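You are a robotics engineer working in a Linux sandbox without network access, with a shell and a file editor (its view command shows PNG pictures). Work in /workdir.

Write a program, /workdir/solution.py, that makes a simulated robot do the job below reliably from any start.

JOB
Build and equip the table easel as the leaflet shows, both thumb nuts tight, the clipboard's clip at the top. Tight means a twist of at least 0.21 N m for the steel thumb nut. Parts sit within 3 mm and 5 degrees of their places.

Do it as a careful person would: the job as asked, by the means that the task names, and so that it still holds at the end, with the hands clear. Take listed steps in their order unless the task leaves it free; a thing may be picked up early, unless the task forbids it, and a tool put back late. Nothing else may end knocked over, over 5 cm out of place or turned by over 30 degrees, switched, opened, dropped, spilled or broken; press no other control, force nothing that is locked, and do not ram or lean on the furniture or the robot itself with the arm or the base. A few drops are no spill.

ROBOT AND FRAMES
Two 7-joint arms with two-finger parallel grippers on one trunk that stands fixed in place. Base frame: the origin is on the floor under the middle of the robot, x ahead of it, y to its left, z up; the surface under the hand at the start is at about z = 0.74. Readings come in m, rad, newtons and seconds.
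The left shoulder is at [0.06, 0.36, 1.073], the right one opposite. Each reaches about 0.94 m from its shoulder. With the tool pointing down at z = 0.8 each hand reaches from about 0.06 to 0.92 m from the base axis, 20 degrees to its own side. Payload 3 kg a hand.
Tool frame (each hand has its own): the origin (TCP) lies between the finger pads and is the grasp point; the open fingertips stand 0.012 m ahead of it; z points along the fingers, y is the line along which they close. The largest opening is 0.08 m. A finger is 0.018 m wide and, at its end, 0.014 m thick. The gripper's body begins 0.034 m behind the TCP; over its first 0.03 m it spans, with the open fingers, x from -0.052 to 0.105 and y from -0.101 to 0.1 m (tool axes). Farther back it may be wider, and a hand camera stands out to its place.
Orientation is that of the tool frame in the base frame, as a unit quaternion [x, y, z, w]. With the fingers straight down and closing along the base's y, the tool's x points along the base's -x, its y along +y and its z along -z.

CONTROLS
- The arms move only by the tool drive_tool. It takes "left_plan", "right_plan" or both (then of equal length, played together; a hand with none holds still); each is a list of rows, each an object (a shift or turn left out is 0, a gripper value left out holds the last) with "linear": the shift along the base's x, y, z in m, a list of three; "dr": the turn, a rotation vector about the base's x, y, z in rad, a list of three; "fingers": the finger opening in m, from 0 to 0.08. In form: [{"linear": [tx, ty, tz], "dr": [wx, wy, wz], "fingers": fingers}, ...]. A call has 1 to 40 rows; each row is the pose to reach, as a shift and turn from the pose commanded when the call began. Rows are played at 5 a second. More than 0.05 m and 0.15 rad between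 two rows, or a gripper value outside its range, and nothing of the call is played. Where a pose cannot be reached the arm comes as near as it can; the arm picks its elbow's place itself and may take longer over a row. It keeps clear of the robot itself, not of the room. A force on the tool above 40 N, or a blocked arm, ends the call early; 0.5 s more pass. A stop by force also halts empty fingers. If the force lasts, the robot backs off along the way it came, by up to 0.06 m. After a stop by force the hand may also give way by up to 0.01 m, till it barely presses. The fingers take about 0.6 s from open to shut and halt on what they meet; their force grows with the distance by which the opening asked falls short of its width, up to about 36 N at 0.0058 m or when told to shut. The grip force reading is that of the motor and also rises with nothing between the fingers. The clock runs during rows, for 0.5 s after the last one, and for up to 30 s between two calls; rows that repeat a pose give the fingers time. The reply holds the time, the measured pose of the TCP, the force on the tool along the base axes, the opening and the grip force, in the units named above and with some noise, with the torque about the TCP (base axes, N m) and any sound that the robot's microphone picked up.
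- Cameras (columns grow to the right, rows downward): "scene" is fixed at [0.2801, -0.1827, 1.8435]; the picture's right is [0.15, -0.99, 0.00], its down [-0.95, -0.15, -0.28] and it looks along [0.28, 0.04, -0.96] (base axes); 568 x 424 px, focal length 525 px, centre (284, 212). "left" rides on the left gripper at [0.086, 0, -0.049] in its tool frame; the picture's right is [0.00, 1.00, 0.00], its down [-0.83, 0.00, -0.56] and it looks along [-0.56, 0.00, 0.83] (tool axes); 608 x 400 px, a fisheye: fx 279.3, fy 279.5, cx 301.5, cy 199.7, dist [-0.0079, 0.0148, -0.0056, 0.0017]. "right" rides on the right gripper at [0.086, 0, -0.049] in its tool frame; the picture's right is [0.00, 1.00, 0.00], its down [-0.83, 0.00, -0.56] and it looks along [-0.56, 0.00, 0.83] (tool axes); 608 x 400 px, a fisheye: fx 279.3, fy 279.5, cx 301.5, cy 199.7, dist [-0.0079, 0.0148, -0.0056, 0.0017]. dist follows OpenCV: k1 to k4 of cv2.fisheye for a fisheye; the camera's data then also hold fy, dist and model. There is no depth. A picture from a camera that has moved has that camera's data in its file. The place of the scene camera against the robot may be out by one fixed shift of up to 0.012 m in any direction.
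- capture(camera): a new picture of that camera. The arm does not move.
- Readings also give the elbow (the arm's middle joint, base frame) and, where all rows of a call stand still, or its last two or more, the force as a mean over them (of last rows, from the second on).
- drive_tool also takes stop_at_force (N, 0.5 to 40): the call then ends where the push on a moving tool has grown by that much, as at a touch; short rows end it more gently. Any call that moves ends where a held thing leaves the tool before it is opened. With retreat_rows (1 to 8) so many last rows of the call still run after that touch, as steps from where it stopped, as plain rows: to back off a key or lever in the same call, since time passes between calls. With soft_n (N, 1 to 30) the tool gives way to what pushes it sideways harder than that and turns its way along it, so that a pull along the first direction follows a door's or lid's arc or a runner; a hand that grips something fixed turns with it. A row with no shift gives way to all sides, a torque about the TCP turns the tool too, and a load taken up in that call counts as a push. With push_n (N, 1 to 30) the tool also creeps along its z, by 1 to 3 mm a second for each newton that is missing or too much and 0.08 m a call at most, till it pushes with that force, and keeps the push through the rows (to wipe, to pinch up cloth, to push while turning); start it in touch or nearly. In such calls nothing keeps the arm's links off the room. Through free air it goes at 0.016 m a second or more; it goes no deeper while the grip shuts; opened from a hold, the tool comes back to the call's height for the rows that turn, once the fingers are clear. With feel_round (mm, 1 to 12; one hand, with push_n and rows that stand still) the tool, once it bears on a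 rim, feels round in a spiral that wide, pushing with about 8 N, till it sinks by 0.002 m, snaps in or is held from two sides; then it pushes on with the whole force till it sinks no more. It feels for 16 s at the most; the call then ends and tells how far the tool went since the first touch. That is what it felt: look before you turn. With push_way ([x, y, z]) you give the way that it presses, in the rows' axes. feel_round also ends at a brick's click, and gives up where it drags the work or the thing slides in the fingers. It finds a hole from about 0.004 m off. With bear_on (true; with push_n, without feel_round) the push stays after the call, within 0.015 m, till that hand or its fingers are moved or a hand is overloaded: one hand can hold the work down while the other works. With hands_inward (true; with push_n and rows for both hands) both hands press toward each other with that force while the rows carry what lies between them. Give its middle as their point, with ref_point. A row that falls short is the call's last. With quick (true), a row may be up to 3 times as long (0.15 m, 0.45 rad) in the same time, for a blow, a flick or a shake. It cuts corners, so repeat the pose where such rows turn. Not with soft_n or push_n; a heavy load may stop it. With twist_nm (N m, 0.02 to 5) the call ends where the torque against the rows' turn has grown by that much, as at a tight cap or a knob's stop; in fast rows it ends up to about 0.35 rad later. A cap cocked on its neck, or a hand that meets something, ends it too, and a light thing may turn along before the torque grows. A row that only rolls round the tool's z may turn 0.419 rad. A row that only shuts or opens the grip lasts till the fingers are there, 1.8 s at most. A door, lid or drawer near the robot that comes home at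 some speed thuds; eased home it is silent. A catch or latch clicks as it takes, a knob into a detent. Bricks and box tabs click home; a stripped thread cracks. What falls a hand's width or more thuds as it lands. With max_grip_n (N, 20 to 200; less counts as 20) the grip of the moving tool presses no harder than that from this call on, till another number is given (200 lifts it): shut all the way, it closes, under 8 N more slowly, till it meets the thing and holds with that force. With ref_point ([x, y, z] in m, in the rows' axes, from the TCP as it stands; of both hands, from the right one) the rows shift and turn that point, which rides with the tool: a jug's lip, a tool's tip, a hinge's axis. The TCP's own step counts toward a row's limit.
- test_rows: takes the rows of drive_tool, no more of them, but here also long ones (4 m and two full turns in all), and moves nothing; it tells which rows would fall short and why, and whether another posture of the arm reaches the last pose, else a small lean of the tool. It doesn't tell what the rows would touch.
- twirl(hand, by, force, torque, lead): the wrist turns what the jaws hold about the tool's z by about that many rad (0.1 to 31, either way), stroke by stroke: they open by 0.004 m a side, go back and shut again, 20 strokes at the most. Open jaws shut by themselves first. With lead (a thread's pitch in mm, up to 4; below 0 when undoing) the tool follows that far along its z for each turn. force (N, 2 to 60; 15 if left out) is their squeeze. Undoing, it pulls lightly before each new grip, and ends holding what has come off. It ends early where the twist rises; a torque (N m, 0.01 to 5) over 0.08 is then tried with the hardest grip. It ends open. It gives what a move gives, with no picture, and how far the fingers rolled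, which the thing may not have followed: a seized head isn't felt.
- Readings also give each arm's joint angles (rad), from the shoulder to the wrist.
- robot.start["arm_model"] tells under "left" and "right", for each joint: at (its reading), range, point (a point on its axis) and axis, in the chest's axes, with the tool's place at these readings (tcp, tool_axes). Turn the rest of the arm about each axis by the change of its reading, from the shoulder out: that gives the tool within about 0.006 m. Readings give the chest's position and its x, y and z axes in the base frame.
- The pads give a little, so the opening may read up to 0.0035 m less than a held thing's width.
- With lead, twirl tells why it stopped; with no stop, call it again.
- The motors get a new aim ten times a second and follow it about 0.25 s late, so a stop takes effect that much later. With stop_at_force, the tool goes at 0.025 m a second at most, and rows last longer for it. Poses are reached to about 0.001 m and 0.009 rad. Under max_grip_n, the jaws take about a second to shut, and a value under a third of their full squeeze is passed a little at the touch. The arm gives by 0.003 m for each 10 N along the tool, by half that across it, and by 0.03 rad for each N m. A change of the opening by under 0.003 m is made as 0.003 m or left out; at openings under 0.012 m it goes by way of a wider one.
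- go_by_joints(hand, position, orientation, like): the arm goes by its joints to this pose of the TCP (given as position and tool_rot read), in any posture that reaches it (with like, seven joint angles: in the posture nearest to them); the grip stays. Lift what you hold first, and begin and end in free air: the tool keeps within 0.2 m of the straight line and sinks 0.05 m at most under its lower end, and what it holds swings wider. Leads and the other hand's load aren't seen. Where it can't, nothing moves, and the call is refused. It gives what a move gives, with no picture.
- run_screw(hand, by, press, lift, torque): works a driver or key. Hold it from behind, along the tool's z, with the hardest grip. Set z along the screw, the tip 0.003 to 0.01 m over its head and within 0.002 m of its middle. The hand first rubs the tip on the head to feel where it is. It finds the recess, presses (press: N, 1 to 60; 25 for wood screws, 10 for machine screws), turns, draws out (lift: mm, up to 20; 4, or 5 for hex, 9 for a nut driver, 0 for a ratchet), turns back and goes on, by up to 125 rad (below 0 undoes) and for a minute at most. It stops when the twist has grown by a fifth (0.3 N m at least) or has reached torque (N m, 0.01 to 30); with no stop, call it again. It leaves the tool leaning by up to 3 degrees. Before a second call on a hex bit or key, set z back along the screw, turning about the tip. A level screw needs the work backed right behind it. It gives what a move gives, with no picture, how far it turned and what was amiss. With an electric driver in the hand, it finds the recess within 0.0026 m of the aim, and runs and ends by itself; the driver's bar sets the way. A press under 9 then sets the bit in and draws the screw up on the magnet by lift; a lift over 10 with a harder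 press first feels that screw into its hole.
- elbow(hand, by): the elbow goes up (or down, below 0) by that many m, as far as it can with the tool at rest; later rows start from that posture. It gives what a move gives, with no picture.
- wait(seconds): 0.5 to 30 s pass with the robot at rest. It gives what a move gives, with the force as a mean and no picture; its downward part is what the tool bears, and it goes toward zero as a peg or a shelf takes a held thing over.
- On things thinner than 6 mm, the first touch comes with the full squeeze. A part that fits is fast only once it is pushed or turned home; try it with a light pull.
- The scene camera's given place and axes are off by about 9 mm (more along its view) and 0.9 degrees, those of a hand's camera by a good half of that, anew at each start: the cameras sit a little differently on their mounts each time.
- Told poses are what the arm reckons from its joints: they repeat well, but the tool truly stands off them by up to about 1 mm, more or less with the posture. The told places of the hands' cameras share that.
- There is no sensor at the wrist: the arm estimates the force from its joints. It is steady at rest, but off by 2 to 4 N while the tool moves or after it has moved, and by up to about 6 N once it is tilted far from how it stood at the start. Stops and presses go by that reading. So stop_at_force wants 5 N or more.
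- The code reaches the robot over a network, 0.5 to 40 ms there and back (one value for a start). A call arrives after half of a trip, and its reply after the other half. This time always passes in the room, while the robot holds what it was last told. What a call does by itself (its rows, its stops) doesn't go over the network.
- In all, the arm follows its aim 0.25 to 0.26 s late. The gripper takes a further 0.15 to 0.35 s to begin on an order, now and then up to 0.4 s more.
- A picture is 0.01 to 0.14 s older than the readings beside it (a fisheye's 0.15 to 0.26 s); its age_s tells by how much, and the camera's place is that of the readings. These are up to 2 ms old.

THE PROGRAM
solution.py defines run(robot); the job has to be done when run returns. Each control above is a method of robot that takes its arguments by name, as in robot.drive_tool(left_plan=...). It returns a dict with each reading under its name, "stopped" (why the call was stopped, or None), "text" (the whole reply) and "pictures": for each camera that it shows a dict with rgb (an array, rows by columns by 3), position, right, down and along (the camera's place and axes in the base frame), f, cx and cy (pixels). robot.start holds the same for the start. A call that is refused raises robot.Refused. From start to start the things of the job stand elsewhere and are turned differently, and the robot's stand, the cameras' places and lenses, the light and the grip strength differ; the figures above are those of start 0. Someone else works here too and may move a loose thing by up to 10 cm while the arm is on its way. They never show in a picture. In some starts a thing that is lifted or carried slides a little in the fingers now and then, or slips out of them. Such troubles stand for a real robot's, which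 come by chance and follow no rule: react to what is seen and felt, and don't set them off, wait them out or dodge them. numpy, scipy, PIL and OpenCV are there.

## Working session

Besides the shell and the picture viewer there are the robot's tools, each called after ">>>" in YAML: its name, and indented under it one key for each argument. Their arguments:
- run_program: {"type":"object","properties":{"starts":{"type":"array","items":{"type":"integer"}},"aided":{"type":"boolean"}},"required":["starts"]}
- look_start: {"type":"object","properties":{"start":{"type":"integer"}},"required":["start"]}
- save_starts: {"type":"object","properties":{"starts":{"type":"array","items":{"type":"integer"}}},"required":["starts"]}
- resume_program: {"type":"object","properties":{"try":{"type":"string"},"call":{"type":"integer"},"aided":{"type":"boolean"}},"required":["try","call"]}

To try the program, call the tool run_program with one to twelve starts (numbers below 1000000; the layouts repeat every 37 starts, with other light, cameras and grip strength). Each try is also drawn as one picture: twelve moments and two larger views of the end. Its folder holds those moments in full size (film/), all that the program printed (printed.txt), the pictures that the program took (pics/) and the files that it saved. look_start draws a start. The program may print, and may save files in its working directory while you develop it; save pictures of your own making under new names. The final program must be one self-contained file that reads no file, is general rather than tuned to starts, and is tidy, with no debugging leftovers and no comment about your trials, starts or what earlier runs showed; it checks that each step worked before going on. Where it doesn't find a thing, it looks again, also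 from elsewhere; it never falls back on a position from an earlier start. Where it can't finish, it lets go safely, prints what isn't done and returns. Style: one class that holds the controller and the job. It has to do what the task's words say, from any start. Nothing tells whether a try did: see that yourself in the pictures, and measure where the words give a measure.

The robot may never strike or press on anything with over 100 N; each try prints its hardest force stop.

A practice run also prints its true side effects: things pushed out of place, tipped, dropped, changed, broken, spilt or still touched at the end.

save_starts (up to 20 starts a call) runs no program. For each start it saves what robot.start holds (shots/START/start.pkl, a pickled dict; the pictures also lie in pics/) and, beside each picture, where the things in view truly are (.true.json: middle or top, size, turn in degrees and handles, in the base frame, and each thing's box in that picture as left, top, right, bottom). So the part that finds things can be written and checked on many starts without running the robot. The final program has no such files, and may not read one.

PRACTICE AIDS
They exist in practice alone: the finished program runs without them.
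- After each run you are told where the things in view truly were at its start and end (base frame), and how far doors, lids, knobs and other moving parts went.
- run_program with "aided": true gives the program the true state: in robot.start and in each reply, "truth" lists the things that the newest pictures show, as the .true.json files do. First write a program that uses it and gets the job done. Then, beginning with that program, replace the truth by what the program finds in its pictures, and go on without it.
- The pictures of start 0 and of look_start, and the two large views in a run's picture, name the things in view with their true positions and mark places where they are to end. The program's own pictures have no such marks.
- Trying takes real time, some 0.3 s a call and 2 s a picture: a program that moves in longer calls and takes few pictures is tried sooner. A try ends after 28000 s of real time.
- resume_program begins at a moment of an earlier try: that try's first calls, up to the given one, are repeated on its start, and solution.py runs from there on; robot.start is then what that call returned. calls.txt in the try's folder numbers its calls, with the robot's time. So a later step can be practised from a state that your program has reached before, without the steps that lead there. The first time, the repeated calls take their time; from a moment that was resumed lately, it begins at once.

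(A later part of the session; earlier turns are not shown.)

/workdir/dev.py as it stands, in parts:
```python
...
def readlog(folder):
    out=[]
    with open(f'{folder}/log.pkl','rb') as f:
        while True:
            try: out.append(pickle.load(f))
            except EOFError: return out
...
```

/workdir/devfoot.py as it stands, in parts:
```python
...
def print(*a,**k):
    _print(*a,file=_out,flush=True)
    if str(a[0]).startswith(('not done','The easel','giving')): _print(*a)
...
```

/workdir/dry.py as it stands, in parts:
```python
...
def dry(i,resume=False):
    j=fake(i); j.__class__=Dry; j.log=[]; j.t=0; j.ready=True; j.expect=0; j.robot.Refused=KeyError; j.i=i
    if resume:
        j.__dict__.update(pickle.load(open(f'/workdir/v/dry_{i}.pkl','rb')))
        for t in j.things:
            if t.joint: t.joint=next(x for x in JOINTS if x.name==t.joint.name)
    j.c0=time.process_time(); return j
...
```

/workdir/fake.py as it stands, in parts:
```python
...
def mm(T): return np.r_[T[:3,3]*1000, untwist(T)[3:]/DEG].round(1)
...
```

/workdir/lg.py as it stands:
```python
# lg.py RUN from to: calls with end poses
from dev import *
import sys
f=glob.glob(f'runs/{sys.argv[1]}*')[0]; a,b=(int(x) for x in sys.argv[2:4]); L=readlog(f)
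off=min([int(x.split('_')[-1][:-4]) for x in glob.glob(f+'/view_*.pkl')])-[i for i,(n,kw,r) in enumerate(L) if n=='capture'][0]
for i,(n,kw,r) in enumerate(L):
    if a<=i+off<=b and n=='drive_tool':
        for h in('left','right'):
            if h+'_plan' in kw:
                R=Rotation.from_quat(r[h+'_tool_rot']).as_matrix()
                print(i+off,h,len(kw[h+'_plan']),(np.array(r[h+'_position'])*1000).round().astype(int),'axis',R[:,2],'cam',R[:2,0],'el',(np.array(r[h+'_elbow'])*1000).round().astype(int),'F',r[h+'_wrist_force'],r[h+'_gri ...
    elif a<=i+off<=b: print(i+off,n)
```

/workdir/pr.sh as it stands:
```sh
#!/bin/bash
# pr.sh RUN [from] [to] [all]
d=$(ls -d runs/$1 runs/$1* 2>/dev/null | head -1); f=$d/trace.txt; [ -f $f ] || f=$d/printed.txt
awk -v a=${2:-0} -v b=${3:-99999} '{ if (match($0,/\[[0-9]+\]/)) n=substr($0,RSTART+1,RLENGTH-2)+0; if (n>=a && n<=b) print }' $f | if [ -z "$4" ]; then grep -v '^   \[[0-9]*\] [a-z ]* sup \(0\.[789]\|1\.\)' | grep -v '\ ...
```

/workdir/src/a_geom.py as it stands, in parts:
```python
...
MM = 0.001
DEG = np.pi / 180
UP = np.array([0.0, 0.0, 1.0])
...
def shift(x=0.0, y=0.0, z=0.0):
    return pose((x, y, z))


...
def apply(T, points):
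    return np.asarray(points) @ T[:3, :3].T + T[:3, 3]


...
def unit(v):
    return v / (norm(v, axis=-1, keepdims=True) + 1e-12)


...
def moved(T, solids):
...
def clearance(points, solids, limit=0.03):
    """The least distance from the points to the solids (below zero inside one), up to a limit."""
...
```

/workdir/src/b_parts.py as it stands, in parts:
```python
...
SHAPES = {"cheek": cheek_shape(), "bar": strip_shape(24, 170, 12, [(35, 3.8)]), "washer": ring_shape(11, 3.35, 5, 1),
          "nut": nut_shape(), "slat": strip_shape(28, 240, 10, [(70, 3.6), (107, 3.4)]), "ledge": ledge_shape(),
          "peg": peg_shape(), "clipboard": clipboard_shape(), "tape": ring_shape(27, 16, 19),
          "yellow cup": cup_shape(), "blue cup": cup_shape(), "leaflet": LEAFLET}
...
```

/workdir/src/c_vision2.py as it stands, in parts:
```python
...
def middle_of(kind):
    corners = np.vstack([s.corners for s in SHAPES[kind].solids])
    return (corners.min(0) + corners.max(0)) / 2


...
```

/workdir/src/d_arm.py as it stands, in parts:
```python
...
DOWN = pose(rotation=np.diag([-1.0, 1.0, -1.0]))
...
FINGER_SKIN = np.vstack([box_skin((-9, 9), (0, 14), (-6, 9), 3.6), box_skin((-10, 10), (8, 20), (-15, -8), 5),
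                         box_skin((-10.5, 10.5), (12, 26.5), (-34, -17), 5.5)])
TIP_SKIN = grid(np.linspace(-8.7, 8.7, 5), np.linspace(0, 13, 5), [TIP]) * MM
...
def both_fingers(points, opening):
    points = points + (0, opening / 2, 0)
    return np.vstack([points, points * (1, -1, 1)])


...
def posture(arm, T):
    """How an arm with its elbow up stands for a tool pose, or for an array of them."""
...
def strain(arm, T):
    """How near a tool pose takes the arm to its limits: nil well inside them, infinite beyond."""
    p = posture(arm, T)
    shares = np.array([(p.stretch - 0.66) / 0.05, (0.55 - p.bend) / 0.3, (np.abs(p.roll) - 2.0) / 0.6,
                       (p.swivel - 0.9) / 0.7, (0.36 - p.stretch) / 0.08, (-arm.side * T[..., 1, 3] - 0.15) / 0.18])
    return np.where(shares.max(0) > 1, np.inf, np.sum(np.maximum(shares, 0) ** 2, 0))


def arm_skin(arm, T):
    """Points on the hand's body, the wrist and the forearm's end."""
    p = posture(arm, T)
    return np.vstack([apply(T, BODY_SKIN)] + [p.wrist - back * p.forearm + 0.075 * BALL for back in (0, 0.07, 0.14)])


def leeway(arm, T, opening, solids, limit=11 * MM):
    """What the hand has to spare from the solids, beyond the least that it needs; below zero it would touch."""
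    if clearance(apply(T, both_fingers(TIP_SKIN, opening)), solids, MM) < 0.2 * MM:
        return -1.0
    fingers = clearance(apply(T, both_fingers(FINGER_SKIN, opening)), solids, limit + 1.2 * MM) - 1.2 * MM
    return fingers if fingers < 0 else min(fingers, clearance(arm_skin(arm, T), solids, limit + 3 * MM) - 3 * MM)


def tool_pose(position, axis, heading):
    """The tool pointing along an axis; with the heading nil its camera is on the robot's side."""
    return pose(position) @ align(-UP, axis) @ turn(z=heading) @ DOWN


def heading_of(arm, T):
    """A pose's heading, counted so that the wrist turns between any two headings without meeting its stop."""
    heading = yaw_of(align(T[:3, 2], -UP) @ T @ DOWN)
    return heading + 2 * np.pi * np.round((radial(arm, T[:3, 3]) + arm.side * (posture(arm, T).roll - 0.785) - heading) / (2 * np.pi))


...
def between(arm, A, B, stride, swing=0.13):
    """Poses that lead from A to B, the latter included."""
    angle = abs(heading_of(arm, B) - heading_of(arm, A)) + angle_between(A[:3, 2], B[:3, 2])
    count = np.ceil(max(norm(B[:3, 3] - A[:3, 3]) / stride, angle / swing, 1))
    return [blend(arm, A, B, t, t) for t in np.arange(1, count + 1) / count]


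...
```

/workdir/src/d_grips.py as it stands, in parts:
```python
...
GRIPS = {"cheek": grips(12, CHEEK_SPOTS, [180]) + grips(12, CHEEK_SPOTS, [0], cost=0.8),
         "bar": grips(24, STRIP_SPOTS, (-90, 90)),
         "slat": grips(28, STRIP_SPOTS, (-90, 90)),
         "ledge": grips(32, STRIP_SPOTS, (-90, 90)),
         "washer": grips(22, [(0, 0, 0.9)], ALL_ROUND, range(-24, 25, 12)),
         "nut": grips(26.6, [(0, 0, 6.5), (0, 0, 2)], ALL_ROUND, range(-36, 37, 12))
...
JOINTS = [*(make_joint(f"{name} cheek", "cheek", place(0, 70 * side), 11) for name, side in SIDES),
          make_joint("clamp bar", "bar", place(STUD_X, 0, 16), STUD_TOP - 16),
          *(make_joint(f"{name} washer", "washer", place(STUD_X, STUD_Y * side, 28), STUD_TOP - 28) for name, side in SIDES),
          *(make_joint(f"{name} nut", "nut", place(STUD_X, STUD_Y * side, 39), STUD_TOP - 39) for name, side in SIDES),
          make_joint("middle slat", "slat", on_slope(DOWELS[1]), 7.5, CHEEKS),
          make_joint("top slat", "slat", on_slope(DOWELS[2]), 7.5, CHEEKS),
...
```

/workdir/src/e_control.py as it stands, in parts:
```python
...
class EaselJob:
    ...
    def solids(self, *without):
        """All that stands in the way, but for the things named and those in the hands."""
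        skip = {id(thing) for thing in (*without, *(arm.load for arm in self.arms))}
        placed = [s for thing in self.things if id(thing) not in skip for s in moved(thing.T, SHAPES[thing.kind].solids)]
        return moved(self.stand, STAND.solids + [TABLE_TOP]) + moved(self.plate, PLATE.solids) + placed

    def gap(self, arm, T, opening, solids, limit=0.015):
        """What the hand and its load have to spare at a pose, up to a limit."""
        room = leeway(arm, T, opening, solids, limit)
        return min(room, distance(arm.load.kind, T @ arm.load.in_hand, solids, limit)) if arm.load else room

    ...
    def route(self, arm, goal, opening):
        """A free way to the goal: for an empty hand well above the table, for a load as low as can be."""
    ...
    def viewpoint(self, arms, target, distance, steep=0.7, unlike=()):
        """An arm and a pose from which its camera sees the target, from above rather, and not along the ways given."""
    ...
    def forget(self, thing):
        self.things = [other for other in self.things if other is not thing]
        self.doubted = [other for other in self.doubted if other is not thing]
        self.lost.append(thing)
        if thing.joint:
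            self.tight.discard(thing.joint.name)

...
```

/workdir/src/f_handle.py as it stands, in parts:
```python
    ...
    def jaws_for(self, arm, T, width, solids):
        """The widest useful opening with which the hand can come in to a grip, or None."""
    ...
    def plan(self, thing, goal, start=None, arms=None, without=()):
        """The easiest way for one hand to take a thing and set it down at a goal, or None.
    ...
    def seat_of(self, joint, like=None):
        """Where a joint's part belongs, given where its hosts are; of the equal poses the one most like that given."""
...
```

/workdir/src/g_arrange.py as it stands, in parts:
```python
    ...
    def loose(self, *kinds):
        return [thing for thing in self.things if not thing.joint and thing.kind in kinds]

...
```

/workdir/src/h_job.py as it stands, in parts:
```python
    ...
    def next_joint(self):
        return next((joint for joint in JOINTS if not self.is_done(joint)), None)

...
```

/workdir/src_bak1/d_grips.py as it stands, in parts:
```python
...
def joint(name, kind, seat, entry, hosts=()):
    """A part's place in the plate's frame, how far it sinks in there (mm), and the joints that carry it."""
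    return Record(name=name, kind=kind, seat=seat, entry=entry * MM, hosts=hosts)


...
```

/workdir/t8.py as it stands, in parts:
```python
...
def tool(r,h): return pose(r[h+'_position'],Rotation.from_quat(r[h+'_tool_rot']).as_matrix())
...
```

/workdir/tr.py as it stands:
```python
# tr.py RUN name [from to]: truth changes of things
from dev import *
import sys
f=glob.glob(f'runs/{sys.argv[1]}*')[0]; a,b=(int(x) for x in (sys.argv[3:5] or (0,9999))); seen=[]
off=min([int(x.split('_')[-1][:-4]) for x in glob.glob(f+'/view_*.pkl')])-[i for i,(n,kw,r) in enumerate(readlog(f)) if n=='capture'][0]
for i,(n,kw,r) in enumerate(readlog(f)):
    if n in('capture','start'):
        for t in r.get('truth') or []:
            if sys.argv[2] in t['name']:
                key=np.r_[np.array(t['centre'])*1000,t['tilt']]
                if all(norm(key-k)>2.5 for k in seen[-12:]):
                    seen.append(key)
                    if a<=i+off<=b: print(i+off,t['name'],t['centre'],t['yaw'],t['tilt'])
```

```bash
cd /workdir; ./pr.sh 026_start14 0 2000 | grep "==\|trouble\|shelve\|drag\|way" | cut -c1-130 | grep -v "^ \[ *[-0-9]*\. " | tail -32; python lg.py 026_start14 596 630 | cut -c1-150; python tr.py 026_start14 ledge 0 800
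```

```text
== [55] t=123 cpu=22 found
== [83] t=192 cpu=29 left cheek TRUE d=[ 0.2 -0.6 -1.1] tilt 0 vs 0
== [98] t=224 cpu=34 right cheek TRUE d=[ 0.7 -0.5 -0.9] tilt 0 vs 0
 [98] way 25 [-120. -10. 0. 0. 0. 60.]
 [98] shelve washer right [-72.26 -0.82 0.64 -0.04 -0.12 -0.45] [ 0. 0. 13.2 0. 0. 150. ] [[ 1. 0.01 -0. 0.75]
 [112] shelve tape right [-179.17 203.83 -16. 0. 0. -0. ] [ 0. 0. 15.3 0. 0. 105. ] [[ 1. 0. 0. 0.65]
 [126] shelve nut right [ -94.4 -105.97 0.66 -0.04 -0.12 -0.45] [ 0. 0. 18.8 0. 0. 105. ] [[ 1. 0.01 -0. 0.73]
 [140] shelve nut right [-93.84 -33.97 0.62 -0.04 -0.12 -0.45] [ 0. 0. 18.8 0. 0. 105. ] [[ 1. 0.01 -0. 0.73]
== [173] t=345 cpu=46 slid
== [203] t=414 cpu=54 clamp bar TRUE d=[ 0.6 -0.6 -0.4] tilt 0 vs 0
== [220] t=441 cpu=58 left washer TRUE d=[ 0.8 -1.3 -0. ] tilt 0 vs 0
== [247] t=494 cpu=66 right washer TRUE d=[ 0. 0.4 -0.8] tilt 0 vs 0
== [351] t=745 cpu=75 left nut TRUE d=[-1. -0.2 -0.8] tilt 0 vs 0
trouble: the hand met something at the nut
== [414] t=893 cpu=113 found
== [520] t=1143 cpu=121 right nut TRUE d=[ 0.2 -0. -0.5] tilt 0 vs 0
 [520] way 26 [0. 0. 0. 0. 0. 0.]
== [539] t=1179 cpu=124 slid
== [556] t=1215 cpu=130 middle slat TRUE d=[ 0.6 0.3 -1.9] tilt 20 vs 20
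 [556] drag slat left [-0.03 0. 0. ] [ 0. 42. 24.48 -1.88 -17.93 -11.9 ]
 [563] shelve slat left [-192. 33. -16. 0. 0. -0.] [ 0. 20. 14.9 -9.42 9.42 89.64] [[ 1. 0. 0. 0.63]
== [597] t=1302 cpu=146 top slat TRUE d=[ 0.5 -0.2 0.3] tilt 20 vs 20
 [597] drag ledge left [-0.12 0. 0. ] [-13. 105. 26. 21.17 -21.17 -88.18]
trouble: the ledge isn't where it was
trouble: the left hand has no free way
trouble: the left hand has no free way
trouble: the left hand has no free way
trouble: the left hand has no free way
trouble: the left hand has no free way
trouble: the left hand has no free way
trouble: the left hand has no free way
trouble: the left hand has no free way
596 right 6 [ 847 -168  884] axis [ 0.34 -0.   -0.94] cam [ 0. -1.] el [ 359 -328 1200] F [-0.3, -1.3, -1.3] 0.0431  
597 capture
598 right 22 [ 440 -520  999] axis [ 0.  0. -1.] cam [-1.  0.] el [  49 -338 1399] F [-0.5, -0.2, -0.3] 0.0431  
599 left 24 [904 255 810] axis [ 0.45  0.   -0.89] cam [-0.01  1.  ] el [ 384  401 1080] F [0.6, 1.4, -0.2] 0.0302  
600 capture
601 left 7 [914 254 791] axis [ 0.45 -0.   -0.89] cam [0. 1.] el [ 385  384 1046] F [1.1, -1.2, 0.3] 0.0302  
602 left 8 [918 255 784] axis [ 0.45 -0.   -0.89] cam [0. 1.] el [ 383  376 1030] F [0.4, -0.6, 0.8] 0.0302  
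603 left 3 [918 254 784] axis [ 0.45 -0.   -0.89] cam [0. 1.] el [ 383  373 1029] F [-0.1, -0.2, 0.1] 0.0085  
604 left 36 [794 254 786] axis [ 0.45 -0.   -0.89] cam [0. 1.] el [ 349  507 1112] F [2.6, 0.3, -1.7] 0.0085  
605 left 3 [793 255 786] axis [ 0.45 -0.   -0.89] cam [0. 1.] el [ 349  507 1113] F [2.6, 0.2, -0.2] 0.0295  
606 left 6 [777 254 817] axis [ 0.45 -0.   -0.89] cam [0. 1.] el [ 337  519 1138] F [0.6, -0.5, -0.7] 0.0295  
607 capture
608 left 3 [777 254 817] axis [ 0.45 -0.   -0.89] cam [0. 1.] el [ 338  519 1138] F [0.7, -0.3, -0.6] 0.0295  
609 left 3 [777 254 817] axis [ 0.45 -0.   -0.89] cam [0. 1.] el [ 338  519 1138] F [0.6, -0.4, -0.6] 0.0295  
610 left 3 [777 254 817] axis [ 0.45 -0.   -0.89] cam [0. 1.] el [ 338  519 1138] F [0.6, -0.5, -0.7] 0.0295  
611 left 3 [777 254 817] axis [ 0.45 -0.   -0.89] cam [0. 1.] el [ 338  519 1138] F [0.9, -0.5, -0.8] 0.0295  
612 left 3 [777 254 817] axis [ 0.45 -0.   -0.89] cam [0. 1.] el [ 338  519 1138] F [0.7, -0.4, -0.5] 0.0295  
613 left 3 [777 254 817] axis [ 0.45 -0.   -0.89] cam [0. 1.] el [ 338  519 1138] F [0.7, -0.5, -0.3] 0.0295  
614 left 3 [777 254 817] axis [ 0.45 -0.   -0.89] cam [0. 1.] el [ 337  519 1138] F [0.8, -0.5, -0.4] 0.0295  
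615 left 3 [777 254 817] axis [ 0.45 -0.   -0.89] cam [0. 1.] el [ 338  519 1138] F [0.7, -0.4, -0.3] 0.0295  
616 left 3 [777 254 817] axis [ 0.45 -0.   -0.89] cam [0. 1.] el [ 338  519 1138] F [0.8, -0.2, -0.5] 0.0295  
617 right 4 [ 440 -520 1001] axis [-0.   -0.01 -1.  ] cam [-1.  0.] el [  49 -337 1399] F [-0.7, 0.1, -1.4] 0.0431  
0 lipped easel ledge [0.93, 0.15, 0.773] -90.0 0
607 lipped easel ledge [0.814, 0.15, 0.773] -87.0 0
```

```bash
cd /workdir; cat dry.py; cat fake.py; cat t13.py | head -30; sed -n 1,110p src/c_vision2.py
```

```text
import sys,traceback
from fake import *
VERB='-v' in sys.argv
class Dry(EaselJob):
    def drive(s,arm,poses,fingers=None,**o):
        arm.parked=False
        for A,B in zip([arm.tool]+poses,poses):
            if norm((A-B)[:3,3])>0.0501 or norm(untwist(A@inv(B))[3:])>0.1501: s.log.append(f'BIGROW {sys._getframe(1).f_code.co_name} {mm(inv(A)@B)}')
        st=max(posture(arm,T).stretch for T in poses)
        if st>0.714: s.log.append(f'REACH {st:.3f} {sys._getframe(2).f_code.co_name}')
        s.t+=len(poses)*0.2+0.6; arm.tool=poses[-1]
        if fingers is not None: arm.opening=fingers or s.expect
        if arm.load: arm.load.T=arm.tool@arm.load.in_hand
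    def pick(s,plan): s.expect=plan.grip.width; s.log.append(f'{plan.thing.kind[:4]}:{plan.arm.name[0]}') if VERB else 0; super().pick(plan); s.expect=0
    def look(s,arm): return Record(T=arm.tool@arm.mount,tool=arm.tool)
    def measure_easel(s,*a): s.set_plate(s.plate)
    def persist(s,a,b,c=2): super().persist(a,b,c+2)
    def measure_load(s,*a): pass
    def measure_thing(s,*a): return True
    def ease_in(s,joint,arm,seat): s.go(arm,s.aim(arm,seat)); return True
    def find_missing(s):
        for t in s.lost: s.things.append(t); s.lay(t,s.rest)
        s.lost=[]
    def inspect(s): s.checked=True
    def trace(s,tag,*a):
        if tag in('shelve',): s.log.append(f'shelve {a[0]} {a[1][0]} {a[2][:3].round().astype(int)}'+(f' tilt {a[2][3:].round()}' if norm(a[2][3:5])>5 else '')); s.rest=a[4]
        if tag=='drag': s.log.append(f'drag {a[0]} {a[1][0]} {(a[2][:2]*1000).round()}')
        if tag=='handle': s.log.append(f'by {a[0][0]} {a[1][:3].round().astype(int)} {a[2]}')
        if tag=='DONE' and s.mounted(a[0]): pickle.dump({k:v for k,v in s.__dict__.items() if k!='robot'},open(f'/workdir/v/dry_{s.i}.pkl','wb'))
        if tag=='way': s.log.append(f'PLATE {a[1][[0,1,5]]}')
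        if tag=='stroke' and (a[1]<16 or VERB): s.log.append(f'stroke {a[0][0]} {a[1]}')
        if tag=='DONE' and VERB: print(f'  {a[0]} t={s.t:.0f} cpu={time.process_time()-s.c0:.0f}',s.log); s.log.clear()
def dry(i,resume=False):
    j=fake(i); j.__class__=Dry; j.log=[]; j.t=0; j.ready=True; j.expect=0; j.robot.Refused=KeyError; j.i=i
    if resume:
        j.__dict__.update(pickle.load(open(f'/workdir/v/dry_{i}.pkl','rb')))
        for t in j.things:
            if t.joint: t.joint=next(x for x in JOINTS if x.name==t.joint.name)
    j.c0=time.process_time(); return j
for i in map(int,[a for a in sys.argv[1:] if a.isdigit()]):
    j=dry(i,'-r' in sys.argv)
    print(i,mm(j.plate)[:2],flush=True)
    try: j.run()
    except Exception: traceback.print_exc()
    print(f'   t={j.t:.0f} cpu={time.process_time()-j.c0:.0f}','; '.join(j.log),flush=True)
import glob,time,pickle
exec(compile('\n\n'.join(open(f).read().rstrip()+'\n' for f in sorted(glob.glob('/workdir/src/*.py'))),'all','exec'))
from tab import truth
np.set_printoptions(precision=2,suppress=True,linewidth=200)
def mm(T): return np.r_[T[:3,3]*1000, untwist(T)[3:]/DEG].round(1)
NAMES={'washer':'washer','nut':'nut','peg':'peg','tape':'tape','yellow':'yellow cup','blue':'blue cup'}
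def fake(i):
    st=pickle.load(open(f'/workdir/shots/{i}/start.pkl','rb'))
    j=EaselJob(Record(start=st)); T=truth(i); le=[t for t in T if 'ledge' in t['name']][0]
    j.stand=j.plate=pose(np.array(le['centre'])-[.105,.277,.008])
    j.things=[Record(kind=k,T=j.stand@A,seat=None, joint=None) for k,A in RACKED+[('leaflet',place(165,-70))]]
    for t in T:
        for k,kind in NAMES.items():
            if k in t['name']:
                c=np.array(t['centre']); l=apply(inv(j.stand),c)
                R=turn(y=-t['tilt']*DEG) if l[0]<-0.205 or t['tilt']>80 else turn(x=-t['tilt']*DEG)
                if kind=='peg' and t['tilt']>80: R=turn(y=np.pi/2)
                if kind=='nut' and i==9: R=turn(z=39*DEG)@R
                j.things.append(Record(kind=kind)); j.lay(j.things[-1],pose(c)@R@pose(-middle_of(kind)))
    return j
from dry import *
def why(j,w,P,table=None):
    for a in j.arms:
        S=j.solids(w)+moved(P,SHAPES[w.kind].solids); seen=0
        for i,g in enumerate(table or GRIPS[w.kind]):
            T=P@g.T; p=posture(a,T)
            if T[2,2]<-0.43 and abs(T[2,1])<0.4 and (j.jaws_for(a,T,g.width,S) or '-a' in sys.argv) and p.stretch<0.75 and seen<14:
                seen+=1; print(' ',a.name,i,'axis',T[:3,2],'cam',T[:3,0],'in part',g.T[:3,2],'strain',strain(a,T).round(2),'st %.3f bend %.2f roll %.2f sw %.2f'%(p.stretch,p.bend,p.roll,p.swivel),j.jaws_for(a,T,g.width,S))
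def show(i,kind):
    j=dry(i,True); jt=j.next_joint(); print(i,jt.name,mm(inv(j.stand)@j.plate)); seat=j.seat_of(jt)
    for t in j.things:
        if not t.joint: print(t.kind,mm(inv(j.stand)@t.T),end='; ')
    w=j.loose(kind)[0]
    print('\ngrippable',[bool(j.plan(w,w.T,arms=[a])) for a in j.arms],'servable',[bool(j.plan(w,seat,seat,[a])) for a in j.arms],'direct',bool(j.plan(w,seat)))
    why(j,w,w.T); return j,w,seat
if __name__=='__main__':
    show(9,'nut'); show(16,'peg'); show(14,'clipboard')
# ---------------------------------------------------------------- loose parts

# Colours as log(red / green) and log(blue / green) against the mat's, and how far they may stray.
TINTS = {"washer": (-0.11, 0.19, 0.1), "nut": (-0.11, 0.19, 0.14), "peg": (0.68, 0.02, 0.36), "tape": (-0.39, -0.02, 0.15),
         "yellow cup": (0.11, -0.9, 0.42), "blue cup": (-0.5, 0.66, 0.3)}
ROUND, CUPS = set(TINTS), ("yellow cup", "blue cup")


def middle_of(kind):
    corners = np.vstack([s.corners for s in SHAPES[kind].solids])
    return (corners.min(0) + corners.max(0)) / 2


def floor_under(point, solids, above=0.2):
    """The height of the first solid below a point that is raised by so much."""
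    return point[2] + above - first_hit(point + above * UP, -UP[None], solids)[0][0]


def strange_patches(view, solids, kinds):
    """Patches that have the colour of one of the kinds and not that of the solid which should be seen there.

    The first solid is the mat.
    """
    height, width = view.image.shape[:2]
    pixels = grid(np.arange(0, height, 2), np.arange(0, width, 2))[:, ::-1]
    ways = rays(view, pixels)
    depth, index = first_hit(view.T[:3, 3], ways, solids)
    valid = in_frame(view, pixels) & (depth < 0.45) & np.isinf(first_hit(view.T[:3, 3], ways, view.blinds, 2 * MM)[0])
    red, green, blue = np.log(view.image[::2, ::2] + 8).transpose(2, 0, 1)
    glare = green - cv2.medianBlur((green * 40).astype(np.uint8), 31) / 40
    colours = np.stack([red - green, blue - green, 0.2 * glare], -1).reshape(-1, 3)
    mat = valid & (index == 0)
    colours[:, :2] -= np.median(colours[mat, :2], 0) if mat.sum() > 500 else (0.19, -0.34)
    strange = np.zeros(len(pixels), np.float32)
    for i in np.unique(index[valid]):
        here = valid & (index == i)
        strange[here] = norm(colours[here] - np.median(colours[here], 0), axis=1)
    strange = cv2.morphologyEx(strange.reshape(green.shape), cv2.MORPH_OPEN, np.ones((3, 3))).ravel() > 0.06
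    patches = []
    for kind in kinds:
        mask = strange & (norm(colours[:, :2] - TINTS[kind][:2], axis=1) < TINTS[kind][2])
        mask = cv2.morphologyEx(mask.reshape(green.shape).astype(np.uint8), cv2.MORPH_CLOSE, np.ones((3, 3)))
        count, labels = cv2.connectedComponents(mask)
        usual = (SHAPES[kind].solids[0].radius * 1.4) ** 2
        for label in range(1, count):
            here = (labels.ravel() == label) & valid
            area = np.sum((2 * depth[here] / view.f[0]) ** 2)
            if 0.2 < area / usual < 6:
                way = unit(ways[here].mean(0))
                level = np.median(view.T[2, 3] + depth[here] * ways[here, 2]) + min(middle_of(kind)[2], 20 * MM)
                spot = view.T[:3, 3] + way * (level - view.T[2, 3]) / min(way[2], -0.1)
                patches.append(Record(kind=kind, spot=spot, view=view, odds=abs(np.log(area / usual)) + 3 * np.median(depth[here])))
    return patches


def resting(kind, rotation, spot, floor):
    """The pose of a part that is turned so, has its middle over the spot and touches the floor."""
    T = pose(spot) @ rotation @ pose(-middle_of(kind))
    return shift(z=floor - min(apply(T, s.corners)[:, 2].min() for s in SHAPES[kind].solids)) @ T


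def showing(views, spot, solids):
    """The three nearest of the views that show a spot."""
    around = [s for s in solids if clearance(spot[None], [s]) > 3 * MM]
    able = [view for view in views if in_frame(view, project(view, spot), 12) and norm(view.T[:3, 3] - spot) < 0.42
            and not hidden(view.T[:3, 3], spot[None], view.blinds + around, 0)[0]]
    return sorted(able, key=lambda view: norm(view.T[:3, 3] - spot))[:3]


def identify(kind, spot, views, solids, may_tilt=True, span=12 * MM):
    """The pose of a round part near a spot: upright, unless it fits clearly better at a tilt."""
    model, near = SHAPES[kind], [s for s in solids if clearance(spot[None], [s], 0.1) < 0.1]
    floors = {round(floor_under(spot + offset, near, 0.02), 3) for offset in grid(*[steps(span, span)] * 2, [0])}
    floors = [z for z in floors if abs(z - spot[2]) < 0.05]
    if not floors or not views:
        return Record(T=pose(spot), support=0.0, count=0)
    shifts = grid(*[steps(span, span / 8)] * 2, [0])
    stands = floors + [z - 9 * MM for z in floors if kind == "peg"]
    poses = search(views, model, [resting(kind, np.eye(4), spot, z) for z in stands], shifts, near)
    upright = best_fit(views, model, poses, (3, 3, 0.7, 0.5, 0.5, 0), near)
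    if upright.support > 0.92 or not may_tilt:
        return upright
    tilts = [turn(z=a) @ turn(y=tilt) for tilt in np.array([15, 35, 55, 72, 90, 125] if kind not in CUPS else [12, 24]) * DEG
             for a in np.linspace(0, 2 * np.pi, int(6 + 12 * np.sin(tilt)), endpoint=False)] + [turn(y=np.pi)] * (kind == "nut")
    shifts = grid(*[steps(span, span / 4)] * 2, steps(3 * MM, 3 * MM))
    poses = search(views, model, [resting(kind, R, spot, min(floors)) for R in tilts], shifts, near, width=2, keep=5)
    tilted = best_fit(views, model, poses + [upright.T], (4, 4, 4, 12, 12, 0), near, (4, 3, 2, 1.5))
    if kind in ("washer", "tape") and tilted.T[2, 2] < 0:
        tilted.T = tilted.T @ overturned(kind)
    return tilted if tilted.support > upright.support + 0.05 else upright


def trace_long_part(thing, views, solids):
    """Fits for a long part that has been shifted or has fallen from where it was last."""
    model, middle = SHAPES[thing.kind], apply(thing.T, middle_of(thing.kind))
    floors = {round(floor_under(point, solids, 0.0), 3) for point in apply(thing.T, model.edges[::12, :3]) + 5 * MM * UP}
    starts = [thing.T] + [resting(thing.kind, turn(z=yaw_of(thing.T)), middle, z) for z in floors if np.isfinite(z)]
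    poses = [about(middle, turn(z=a)) @ T for T in starts for a in steps(36, 3) * DEG]
    poses = search(views, model, poses, grid(*[steps(0.11, 0.004)] * 2, [0]), solids, width=2.5, keep=10)
    return [fit(views, model, T, (6, 6, 6, 8, 8, 4), solids, (8, 6, 4, 3, 2, 1.5)) for T in poses]


def room_around(frame, solids):
    """A function that tells how far points in a frame lie from the solids, as seen from above."""
    free = np.ones((1400, 1400), np.uint8)
    for s in solids:
        corners = apply(inv(frame), s.corners)[:, 1::-1] / MM + 700
        cv2.fillConvexPoly(free, cv2.convexHull(corners.round().astype(np.int32)), 0)
    gaps = cv2.distanceTransform(free, cv2.DIST_L2, 5) * MM
    return lambda points: sample(gaps, points[..., 1::-1] / MM + 700)
```

```bash
cd /workdir; pkill -f "xargs -P 2"; pkill -f dry.py; cat v/d17.txt v/d18.txt | cut -c1-400; cat > st.py <<'E'
import sys; _a=sys.argv; sys.argv=_a[:1]
from dry import *
sys.argv=_a
def load(run,n):
    f=glob.glob(f'/workdir/runs/{run}*')[0]; i=int(f.split('start')[-1])%37
    j=dry(i); j.astray=[]; j.__dict__.update(pickle.load(open(f'{f}/state_{n}.pkl','rb'))[1])
    for t in j.things:
        if t.joint: t.joint=next(x for x in JOINTS if x.name==t.joint.name)
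    return j
def why(j,w,P,table=None,every=False):
    for a in j.arms:
        S=j.solids(w)+moved(P,SHAPES[w.kind].solids); seen=0
        for i,g in enumerate(table or GRIPS[w.kind]):
            T=P@g.T; p=posture(a,T)
            if T[2,2]<-0.43 and abs(T[2,1])<0.4 and (j.jaws_for(a,T,g.width,S) or every) and p.stretch<0.75 and seen<14:
                seen+=1; print(' ',a.name,i,'axis',T[:3,2],'cam',T[:3,0],'in part',g.T[:3,2],'strain',strain(a,T).round(2),'st %.3f bend %.2f roll %.2f sw %.2f'%(p.stretch,p.bend,p.roll,p.swivel),j.jaws_for(a,T,g.width,S),'lee %.1f'%(1000*leeway(a,T,g.width+4*MM,S)))
E
cat > t.py <<'E'
from st import *
j=load('026_start14',597); a=j.arms[0]; j.arms[1].parked=True; j.arms[1].tool=tool_pose((0.44,-0.52,1.0),-UP,0)
a.tool=tool_pose((0.777,0.254,0.817),unit(np.array([0.45,0,-0.89])),-np.pi/2); print(a.tool[:3,0], strain(a,a.tool), vars(posture(a,a.tool)))
l=j.loose('ledge')[0]; l.T=shift(x=-0.125)@l.T; j.forget(l); tg=apply(l.T,middle_of('ledge')); tg[2]=0.759
arm,T=j.viewpoint(j.arms,tg,0.2); print(arm.name,mm(T@DOWN),T[:3,0],heading_of(arm,T)/DEG,heading_of(a,a.tool)/DEG)
a.opening=0.03
print(j.gap(a,a.tool,0.08,j.solids()),j.gap(a,a.tool,0.03,j.solids()))
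try: j.route(arm,T,0.08); print('ok')
except Exception as e: print(e)
P=tool_pose((0.44, 0.52, 1.0), -UP, 0)
try: j.route(a,P,0.03); print('ok')
except Exception as e: print(e)
for T in between(a,a.tool,P,0.03): print(mm(T@DOWN),strain(a,T),posture(a,T).stretch,posture(a,T).bend,posture(a,T).swivel)
E
python t.py
```

```text
17 [675. -27.]
The easel is built and equipped.
   t=967 cpu=104 PLATE [-25.    0.    7.5]; by l [-55  70  30] 0.053; PLATE [0. 0. 0.]; by l [-55  70  30] 0.095
18 [ 775. -127.]
The easel is built and equipped.
   t=1037 cpu=97 PLATE [-85.  -20.   32.5]; shelve washer r [-73   9   0]; shelve nut r [-22 -12   0]; shelve nut r [ -94 -108    0]; by r [-55  70  30] 0.095; PLATE [0. 0. 0.]; by r [-55  70  30] 0.095; drag ledge l [-50.   0.]; shelve clipboard r [-120 -355    0]
[-0.  1. -0.] inf {'wrist': array([0.62, 0.3 , 0.97]), 'forearm': array([ 0.54, -0.06, -0.84]), 'stretch': array(0.57), 'roll': np.float64(-0.27203515718619853), 'bend': np.float64(0.12551849366888346), 'swivel': np.float64(0.4161504001924679)}
left [778.3 196.7 865.8   0.    0.  -60. ] [-0.5   0.87  0.  ] -59.99999999999998 -89.99999999999999
0.015 0.015
ok
the left hand has no free way
[755.9 270.6 828.4  18.5 -20.4 -82.9] inf 0.5456438799631522 0.12562720000191982 0.34027069107931
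[734.9 287.2 839.9  16.2 -19.7 -77.6] inf 0.5234363520418346 0.13361892091622354 0.2571149674614471
[713.8 303.9 851.3  14.  -18.8 -72.2] inf 0.5023583083944204 0.1498017124218989 0.17672856429012776
[692.8 320.5 862.7  11.9 -17.8 -66.8] inf 0.4825593869093938 0.17388214718391365 0.10718997539170534
[671.7 337.1 874.2  10.  -16.7 -61.3] inf 0.46404109408636907 0.20515504958101358 0.052196194294179946
[650.6 353.8 885.6   8.3 -15.4 -55.8] inf 0.4467680939590032 0.24285933456146946 0.011682495748572032
[629.6 370.4 897.1   6.7 -14.1 -50.3] 0.7723306028036944 0.43073365547142023 0.28635297412575944 0.01629446166984098
[608.5 387.  908.5   5.3 -12.7 -44.8] 0.5130708614241996 0.41596984019997507 0.335113105266566 0.034149194922568744
[587.4 403.6 919.9   4.  -11.2 -39.2] 0.2891869125368402 0.4025353956267033 0.38867169458425593 0.04410379722722953
[566.4 420.2 931.4   2.9  -9.7 -33.7] 0.11891198242361725 0.39050123001704634 0.44654914974672494 0.04797597377718638
[545.3 436.9 942.8   2.   -8.1 -28.1] 0.0194095476337068 0.3799390270707039 0.5082045542309499 0.047164917112232085
[524.2 453.5 954.2   1.3  -6.5 -22.5] 0.0 0.3709130337848024 0.5730049375123942 0.042705194507750725
[503.2 470.1 965.7   0.7  -4.9 -16.9] 0.0 0.3634740505433392 0.6402126149249017 0.035335161835245245
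[482.1 486.8 977.1   0.3  -3.3 -11.2] 0.0008592455542753495 0.35765496875343583 0.7089894355940907 0.02556146463386553
[461.1 503.4 988.6   0.1  -1.6  -5.6] 0.006667416712321736 0.3534676599170849 0.7784164049362872 0.01371518508094087
[ 440.  520. 1000.    0.    0.    0.] 0.012935337400983111 0.350901310019223 0.8475260381327561 2.6139542044108107e-06
```

```bash
cd /workdir; cat > t.py <<'E'
from st import *
j=load('026_start20',488); w=j.loose('peg')[0]; jt=j.next_joint(); seat=j.seat_of(jt)
print(mm(inv(j.stand)@w.T))
print('grippable',[bool(j.plan(w,w.T,arms=[a])) for a in j.arms],'servable',[bool(j.plan(w,seat,seat,[a])) for a in j.arms],'direct',bool(j.plan(w,seat)))
a=j.arms[1]; S=j.solids(w)+moved(w.T,SHAPES['peg'].solids)
for i,g in enumerate(GRIPS['peg']):
    T=w.T@g.T
    if T[2,2]<-0.43 and abs(T[2,1])<0.4:
        op=g.width+4*MM
        print(i,T[:3,2],T[:3,0],strain(a,T).round(2),'tip %.1f fing %.1f body %.1f'%(1000*clearance(apply(T,both_fingers(TIP_SKIN,op)),S),1000*clearance(apply(T,both_fingers(FINGER_SKIN,op)),S),1000*clearance(arm_skin(a,T),S)))
E
python t.py; ./pr.sh 026_start6 340 463 all | grep turned | cut -c1-100
```

```text
[-155.1 -183.4   -8.2  127.5   -0.1  127. ]
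grippable [False, False] servable [True, True] direct False
6 [-0.81  0.   -0.59] [ 0.59 -0.   -0.81] 0.26 tip -3.0 fing -5.4 body -19.9
13 [-0.81  0.15 -0.57] [ 0.59  0.21 -0.78] 0.82 tip -4.1 fing -4.3 body -20.0
77 [-0.81 -0.15 -0.57] [-0.58  0.21  0.78] 0.0 tip -4.1 fing -7.7 body -8.0
84 [-0.81  0.   -0.59] [-0.59  0.    0.81] 0.0 tip -3.0 fing -5.4 body -8.0
91 [-0.81  0.15 -0.57] [-0.59 -0.21  0.78] 0.0 tip -4.1 fing -4.3 body -8.0
167 [-0.81 -0.15 -0.57] [ 0.58 -0.21 -0.78] 0.02 tip -4.1 fing -7.7 body -20.0
174 [-0.81  0.   -0.59] [ 0.59 -0.   -0.81] 0.26 tip -3.0 fing -7.2 body -19.9
181 [-0.81  0.15 -0.57] [ 0.59  0.21 -0.78] 0.82 tip -4.1 fing -4.7 body -19.9
245 [-0.81 -0.15 -0.57] [-0.58  0.21  0.78] 0.0 tip -4.1 fing -7.7 body -8.0
252 [-0.81  0.   -0.59] [-0.59  0.    0.81] 0.0 tip -3.0 fing -7.2 body -8.0
259 [-0.81  0.15 -0.57] [-0.59 -0.21  0.78] 0.0 tip -4.1 fing -4.7 body -8.0
335 [-0.81 -0.15 -0.57] [ 0.58 -0.21 -0.78] 0.02 tip -4.1 fing -7.7 body -19.9
337 [-0.71  0.   -0.7 ] [-0.7   0.    0.71] 0.0 tip 2.1 fing 2.1 body -7.4
338 [-0.71  0.   -0.7 ] [ 0.7  -0.   -0.71] 0.26 tip 2.1 fing 2.1 body -19.4
341 [-0.59  0.   -0.81] [-0.81  0.    0.59] 0.0 tip 2.1 fing 2.1 body -3.9
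342 [-0.59  0.   -0.81] [ 0.81 -0.   -0.59] 0.26 tip 2.1 fing 2.1 body -8.4
345 [-0.26  0.   -0.97] [-0.97  0.    0.26] 0.0 tip 0.4 fing 2.1 body -2.1
346 [-0.26  0.   -0.97] [ 0.97 -0.   -0.26] 0.24 tip 0.4 fing 2.1 body -2.1
349 [-0.  0. -1.] [-1.  0.  0.] 0.92 tip 2.4 fing 2.1 body -0.4
350 [-0.  0. -1.] [ 1. -0. -0.] 1.1 tip 2.4 fing 2.1 body -0.4
353 [ 0.26 -0.   -0.97] [-0.97  0.   -0.26] inf tip 0.4 fing 2.1 body 11.7
354 [ 0.26 -0.   -0.97] [ 0.97 -0.    0.26] inf tip 0.4 fing 2.1 body 11.7
357 [-0.26  0.   -0.97] [-0.97  0.    0.26] 0.0 tip 2.1 fing 2.1 body -3.3
358 [-0.26  0.   -0.97] [ 0.97 -0.   -0.26] 0.24 tip 2.1 fing 2.1 body -3.3
361 [-0.  0. -1.] [-1.  0.  0.] 0.89 tip 2.6 fing 2.1 body -1.2
362 [-0.  0. -1.] [ 1. -0. -0.] 1.07 tip 2.6 fing 2.1 body -1.2
365 [ 0.26 -0.   -0.97] [-0.97  0.   -0.26] inf tip 2.1 fing 2.1 body 11.5
366 [ 0.26 -0.   -0.97] [ 0.97 -0.    0.26] inf tip 2.1 fing 2.1 body 11.5
 [359] turned 2.88 39.2 0.12 False 0 0.0
 [364] turned 2.87 38.8 -0.12 False 0 0.0
 [369] turned 2.87 38.4 -0.27 False 0 0.0
 [374] turned 0.2 38.0 0.04 True 0 0.0
 [379] turned 0.14 38.0 -0.11 True 1 0.0
 [384] turned 0.91 38.0 -0.12 False 2 0.0
 [389] turned 2.89 37.8 -0.22 False 0 0.0
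 [394] turned 2.88 37.4 0.14 False 0 0.0
 [399] turned 2.88 36.9 -0.06 False 0 0.0
 [404] turned 0.33 36.5 -0.18 True 0 0.0
 [409] turned 0.91 36.5 -0.21 False 1 0.0
 [414] turned 2.88 36.3 -0.08 False 0 0.0
 [419] turned 2.88 35.9 0.0 False 0 0.0
 [424] turned 2.88 35.5 0.0 False 0 0.0
 [429] turned 2.89 35.0 -0.21 False 0 0.0
 [434] turned 1.99 34.6 -0.08 True 0 0.0
 [439] turned 2.89 34.3 -0.15 False 0 0.0
 [444] turned 2.87 33.8 -0.17 True 0 0.0
 [449] turned 0.02 33.3 -0.07 True 0 0.0
 [454] turned 0.03 33.3 -0.1 True 1 0.0
 [459] turned 0.75 33.3 -0.33 True 2 0.0
```

```bash
cd /workdir; for s in 0 6 9 14 16 20; do echo "start $s"; ./pr.sh 026_start$s 0 2000 all | grep "turned [0-9-]" | awk '{ if ($4<34.0) printf "%s %s/%s/%s/%s; ", $1,$3,$4,$5,substr($6,1,1) } END {print ""}'; done; grep -n "twist\|torque" /dev/null runs/026_start6/printed.txt | head -5; tail -30 runs/026_start0/printed.txt | cut -c1-200
```

```text
start 0
[211] 2.88/33.9/0.11/F; [216] 2.87/33.4/0.15/F; [221] 0.74/33.0/0.09/T; [226] 0.25/33.0/-0.27/T; [231] 0.28/33.0/-0.22/T; [314] 2.88/33.6/-0.08/F; [319] 1.11/33.1/-0.12/T; [324] 0.15/33.0/-0.1/T; [329] 0.29/33.0/-0.04/T; [334] 0.34/33.0/-0.13/T; 
start 6
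[316] 0.73/33.5/-0.31/T; [321] 0.93/33.4/-0.08/F; [326] 0.27/33.3/-0.11/T; [331] 0.29/33.2/0.05/T; [336] 0.3/33.2/0.12/T; [444] 2.87/33.8/-0.17/T; [449] 0.02/33.3/-0.07/T; [454] 0.03/33.3/-0.1/T; [459] 0.75/33.3/-0.33/T; 
start 9
[378] 2.89/33.8/0.23/F; [383] 0.3/33.3/0.18/T; [388] 0.9/33.3/0.37/F; [393] 0.1/33.2/-0.16/T; [398] 0.13/33.3/-0.18/T; [403] 0.18/33.2/-0.25/T; [515] 2.88/33.7/0.12/F; [520] 0.51/33.3/0.13/T; [525] 0.46/33.2/0.04/T; [530] 0.64/33.2/-0.1/T; 
start 14
[332] 2.88/33.7/0.0/F; [337] 0.51/33.3/-0.31/T; [342] 0.09/33.2/0.05/T; [347] 0.1/33.2/-0.26/T; [496] 2.88/33.7/-0.31/F; [501] 1.29/33.3/-0.41/T; [506] 0.03/33.1/-0.09/T; [511] 0.11/33.1/0.08/T; [516] 0.07/33.1/-0.45/T; 
start 16
[352] 0.58/33.7/-0.11/T; [357] 0.64/33.7/-0.07/T; [362] 0.9/33.6/0.61/F; [367] 0.02/33.6/0.01/T; [372] 0.02/33.6/0.46/T; [377] 0.02/33.6/0.46/T; [470] 2.88/33.9/0.01/F; [475] 1.18/33.4/-0.18/T; [480] 0.38/33.3/-0.06/T; [485] 0.39/33.3/0.02/T; [490] 0.92/33.2/0.42/F; [495] 0.06/33.2/0.12/T; [500] 0.68/33.2/0.3/T; [505] 0.74/33.2/0.36/T; 
start 20
[278] 2.89/33.6/0.04/F; [283] 0.94/33.1/-0.03/T; [288] 0.35/33.0/-0.2/T; [293] 0.36/33.1/-0.21/T; [298] 0.48/33.1/-0.29/T; [381] 2.89/33.6/0.0/F; [386] 0.72/33.1/-0.02/T; [391] 0.6/33.0/-0.09/T; [396] 0.1/33.0/0.1/T; 
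runs/026_start6/printed.txt:218:   [316] drive_tool stopped: stopped in row 7 (left hand): the torque grew by the amount asked; the commanded pose is now the measured one
runs/026_start6/printed.txt:225:   [326] drive_tool stopped: stopped in row 4 (left hand): the torque grew by the amount asked; the commanded pose is now the measured one
runs/026_start6/printed.txt:229:   [331] drive_tool stopped: stopped in row 4 (left hand): the torque grew by the amount asked; the commanded pose is now the measured one
runs/026_start6/printed.txt:233:   [336] drive_tool stopped: stopped in row 4 (left hand): the torque grew by the amount asked; the commanded pose is now the measured one
runs/026_start6/printed.txt:262:   [374] drive_tool stopped: stopped in row 3 (left hand): the torque grew by the amount asked; the commanded pose is now the measured one
   [692] load      sup 0.88 n 46 d [ 0.1  -0.05 -0.05  0.01 -0.02 -0.  ] doubt [0.26 0.1  0.1 ]
   [692] error [-0.66  0.16  0.5  -0.08  0.07  0.  ]
   [694] easel     sup 0.67 n 311 d [-0.58 -0.02 -0.15 -0.03  0.08  0.08] doubt [0.13 0.11 0.1 ]
   [694] load      sup 0.91 n 47 d [ 0.11 -0.03 -0.05  0.   -0.02  0.  ] doubt [0.26 0.11 0.1 ]
   [694] error [ 0.33  0.23  0.35  0.42 -0.07  0.  ]
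   [695] after [-0.24  0.5   0.76  0.01  0.08 -0.07] [-0.6  0.3  0.2]
   [696] easel     sup 0.82 n 361 d [ 0.97  0.45  1.09  0.46 -0.11 -0.21] doubt [0.14 0.11 0.08]
   [696] load      sup 0.93 n 43 d [-0.06  0.02 -0.02 -0.07  0.08  0.05] doubt [0.26 0.1  0.1 ]
   [696] seated [ 0.24 -0.33  1.18 -0.43 -0.29 -0.  ]
   [699] easel     sup 0.71 n 630 d [ 0.1   0.19 -0.68 -0.29  0.11 -0.02] doubt [0.09 0.09 0.06]
   [699] blue cup  sup 0.84 n 94 d [ 0.11 -0.21 -0.14  0.2   0.1   0.  ] doubt [0.36 0.23 0.15]
   [699] sits [ 0.11 -0.21 -0.14  0.2   0.1  -0.  ]
== [699] t=1425 cpu=196 blue cup TRUE d=[-0.1  2.2 -0.8] tilt 0 vs 0
   [701] easel     sup 0.74 n 1024 d [-0.27 -1.21 -0.51  0.02 -0.16 -0.04] doubt [0.05 0.07 0.07]
   [703] easel     sup 0.68 n 994 d [ 0.24 -0.15  0.34  0.    0.09 -0.11] doubt [0.05 0.04 0.07]
   [703] clipboard sup 0.78 n 407 d [-0.27 -0.64  0.53 -0.04  0.19  0.02] doubt [0.24 0.1  0.14]
   [703] sits [-0.27 -0.64  0.53 -0.04  0.19  0.02]
   [701] tape      sup 0.86 n 83 d [ 0.18  0.42 -0.25  0.15 -0.03  0.  ] doubt [0.22 0.35 0.49]
   [703] sits [ 0.18  0.42 -0.25  0.15 -0.03  0.  ]
   [701] yellow cup sup 0.96 n 107 d [ 0.    0.36 -0.66 -0.1  -0.26  0.  ] doubt [0.35 0.38 0.56]
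   [703] sits [ 0.    0.36 -0.66 -0.1  -0.26 -0.  ]
   [701] peg       sup 0.83 n 75 d [-1.86  0.13  1.4  -0.02  0.14  0.  ] doubt [0.24 0.64 0.33]
   [703] sits [-1.86  0.13  1.4  -0.02  0.14  0.  ]
   [701] blue cup  sup 0.78 n 175 d [ 0.01 -0.76 -0.74 -0.61  0.45  0.  ] doubt [0.47 0.23 0.45]
   [703] sits [ 0.01 -0.76 -0.74 -0.61  0.45  0.  ]
   [703] peg       sup 0.84 n 28 d [-0.84 -0.08  0.95 -0.01 -0.59  0.  ] doubt [0.75 0.51 0.52]
   [703] sits [ 0.34 -0.51 -1.15 -0.01 -0.59 -0.  ]
   [703] recover
   [705] recover
The easel is built and equipped.
```

```bash
cd /workdir; cat > nuts.py <<'E'
# nuts.py RUN : true turn of the nut against the hand's in each stroke near the end
from dev import *
import sys
for f in sorted(glob.glob(f'runs/{sys.argv[1]}*')):
    L=readlog(f); out=[]; last=None; prevcap=None
    for i,(n,kw,r) in enumerate(L):
        if n=='drive_tool' and 'twist_nm' in kw:
            h='left' if 'left_plan' in kw else 'right'; p=np.array(r[h+'_position'])
            def nut(rs):
                for x in rs:
                    if x[0]=='capture':
                        ts=[t for t in x[2].get('truth') or [] if 'nut' in t['name']]
                        if ts: return min(ts,key=lambda t:norm(np.array(t['centre'])-p))
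            a,b=nut(L[:i][::-1]),nut(L[i:])
            if not a or not b: continue
            R0,R1=(Rotation.from_quat(x[h+'_tool_rot']) for x in (L[i-1][2],r))
            hand=-(R1*R0.inv()).as_rotvec()[2]/DEG
            out.append((i,a['centre'][2],hand,(a['yaw']-b['yaw']+20)%360-20,kw['twist_nm'],bool(r['stopped']),r[h+'_moment'][2]-L[i-1][2][h+'_moment'][2]))
    print(f)
    ends=[k for k in range(len(out)) if k==len(out)-1 or out[k+1][1]>out[k][1]+0.002]
    for e in ends: print('   ','; '.join('%d h%.0f n%.0f %s m%.2f'%(o[0],o[2],o[3],'T' if o[5] else 'F',o[6]) for o in out[max(0,e-5):e+1]))
E
python nuts.py 026
```

```text
runs/026_start0
    206 h164 n164 F m0.01; 211 h165 n165 F m0.02; 216 h164 n164 F m0.08; 221 h42 n44 T m0.05; 226 h14 n16 T m-0.37; 231 h16 n3 T m-0.09
    309 h165 n165 F m0.09; 314 h165 n150 F m-0.06; 319 h63 n66 T m-0.06; 324 h9 n4 T m0.02; 329 h17 n8 T m-0.02; 334 h20 n3 T m0.08
runs/026_start14
    322 h165 n164 F m0.12; 327 h165 n165 F m0.07; 332 h165 n165 F m0.05; 337 h29 n28 T m-0.22; 342 h5 n13 T m0.20; 347 h6 n8 T m-0.31
    491 h165 n165 F m-0.06; 496 h165 n166 F m-0.23; 501 h74 n57 T m-0.20; 506 h2 n9 T m0.14; 511 h6 n11 T m0.21; 516 h4 n1 T m-0.16
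runs/026_start16
    352 h33 n34 T m-0.25; 357 h37 n4 T m-0.28; 362 h52 n7 F m0.34; 367 h1 n2 T m-0.16; 372 h1 n0 T m0.43; 377 h1 n0 T m0.30
    480 h22 n0 T m-0.08; 485 h22 n0 T m-0.04; 490 h52 n14 F m0.12; 495 h3 n0 T m-0.18; 500 h39 n1 T m0.03; 505 h42 n0 T m0.14
runs/026_start20
    273 h165 n166 F m-0.01; 278 h166 n164 F m0.09; 283 h54 n54 T m-0.03; 288 h20 n12 T m-0.26; 293 h21 n0 T m-0.29; 298 h27 n8 T m-0.20
    371 h165 n166 F m-0.03; 376 h165 n164 F m0.01; 381 h166 n166 F m0.00; 386 h41 n42 T m-0.08; 391 h35 n7 T m-0.32; 396 h6 n0 T m-0.08
runs/026_start6
    311 h165 n164 F m-0.10; 316 h42 n41 T m-0.25; 321 h53 n18 F m-0.43; 326 h15 n0 T m0.09; 331 h17 n1 T m0.13; 336 h17 n1 T m0.28
    434 h114 n113 T m0.13; 439 h165 n166 F m-0.27; 444 h164 n153 T m-0.10; 449 h1 n1 T m0.16; 454 h1 n2 T m-0.08; 459 h43 n12 T m-0.35
runs/026_start9
    378 h165 n164 F m0.09; 383 h17 n17 T m0.34; 388 h52 n34 F m0.23; 393 h6 n1 T m-0.14; 398 h8 n1 T m-0.25; 403 h10 n3 T m-0.15
    505 h165 n167 F m-0.02; 510 h165 n164 F m-0.03; 515 h165 n165 F m-0.02; 520 h29 n32 T m0.13; 525 h26 n8 T m-0.02; 530 h37 n10 T m-0.23
```

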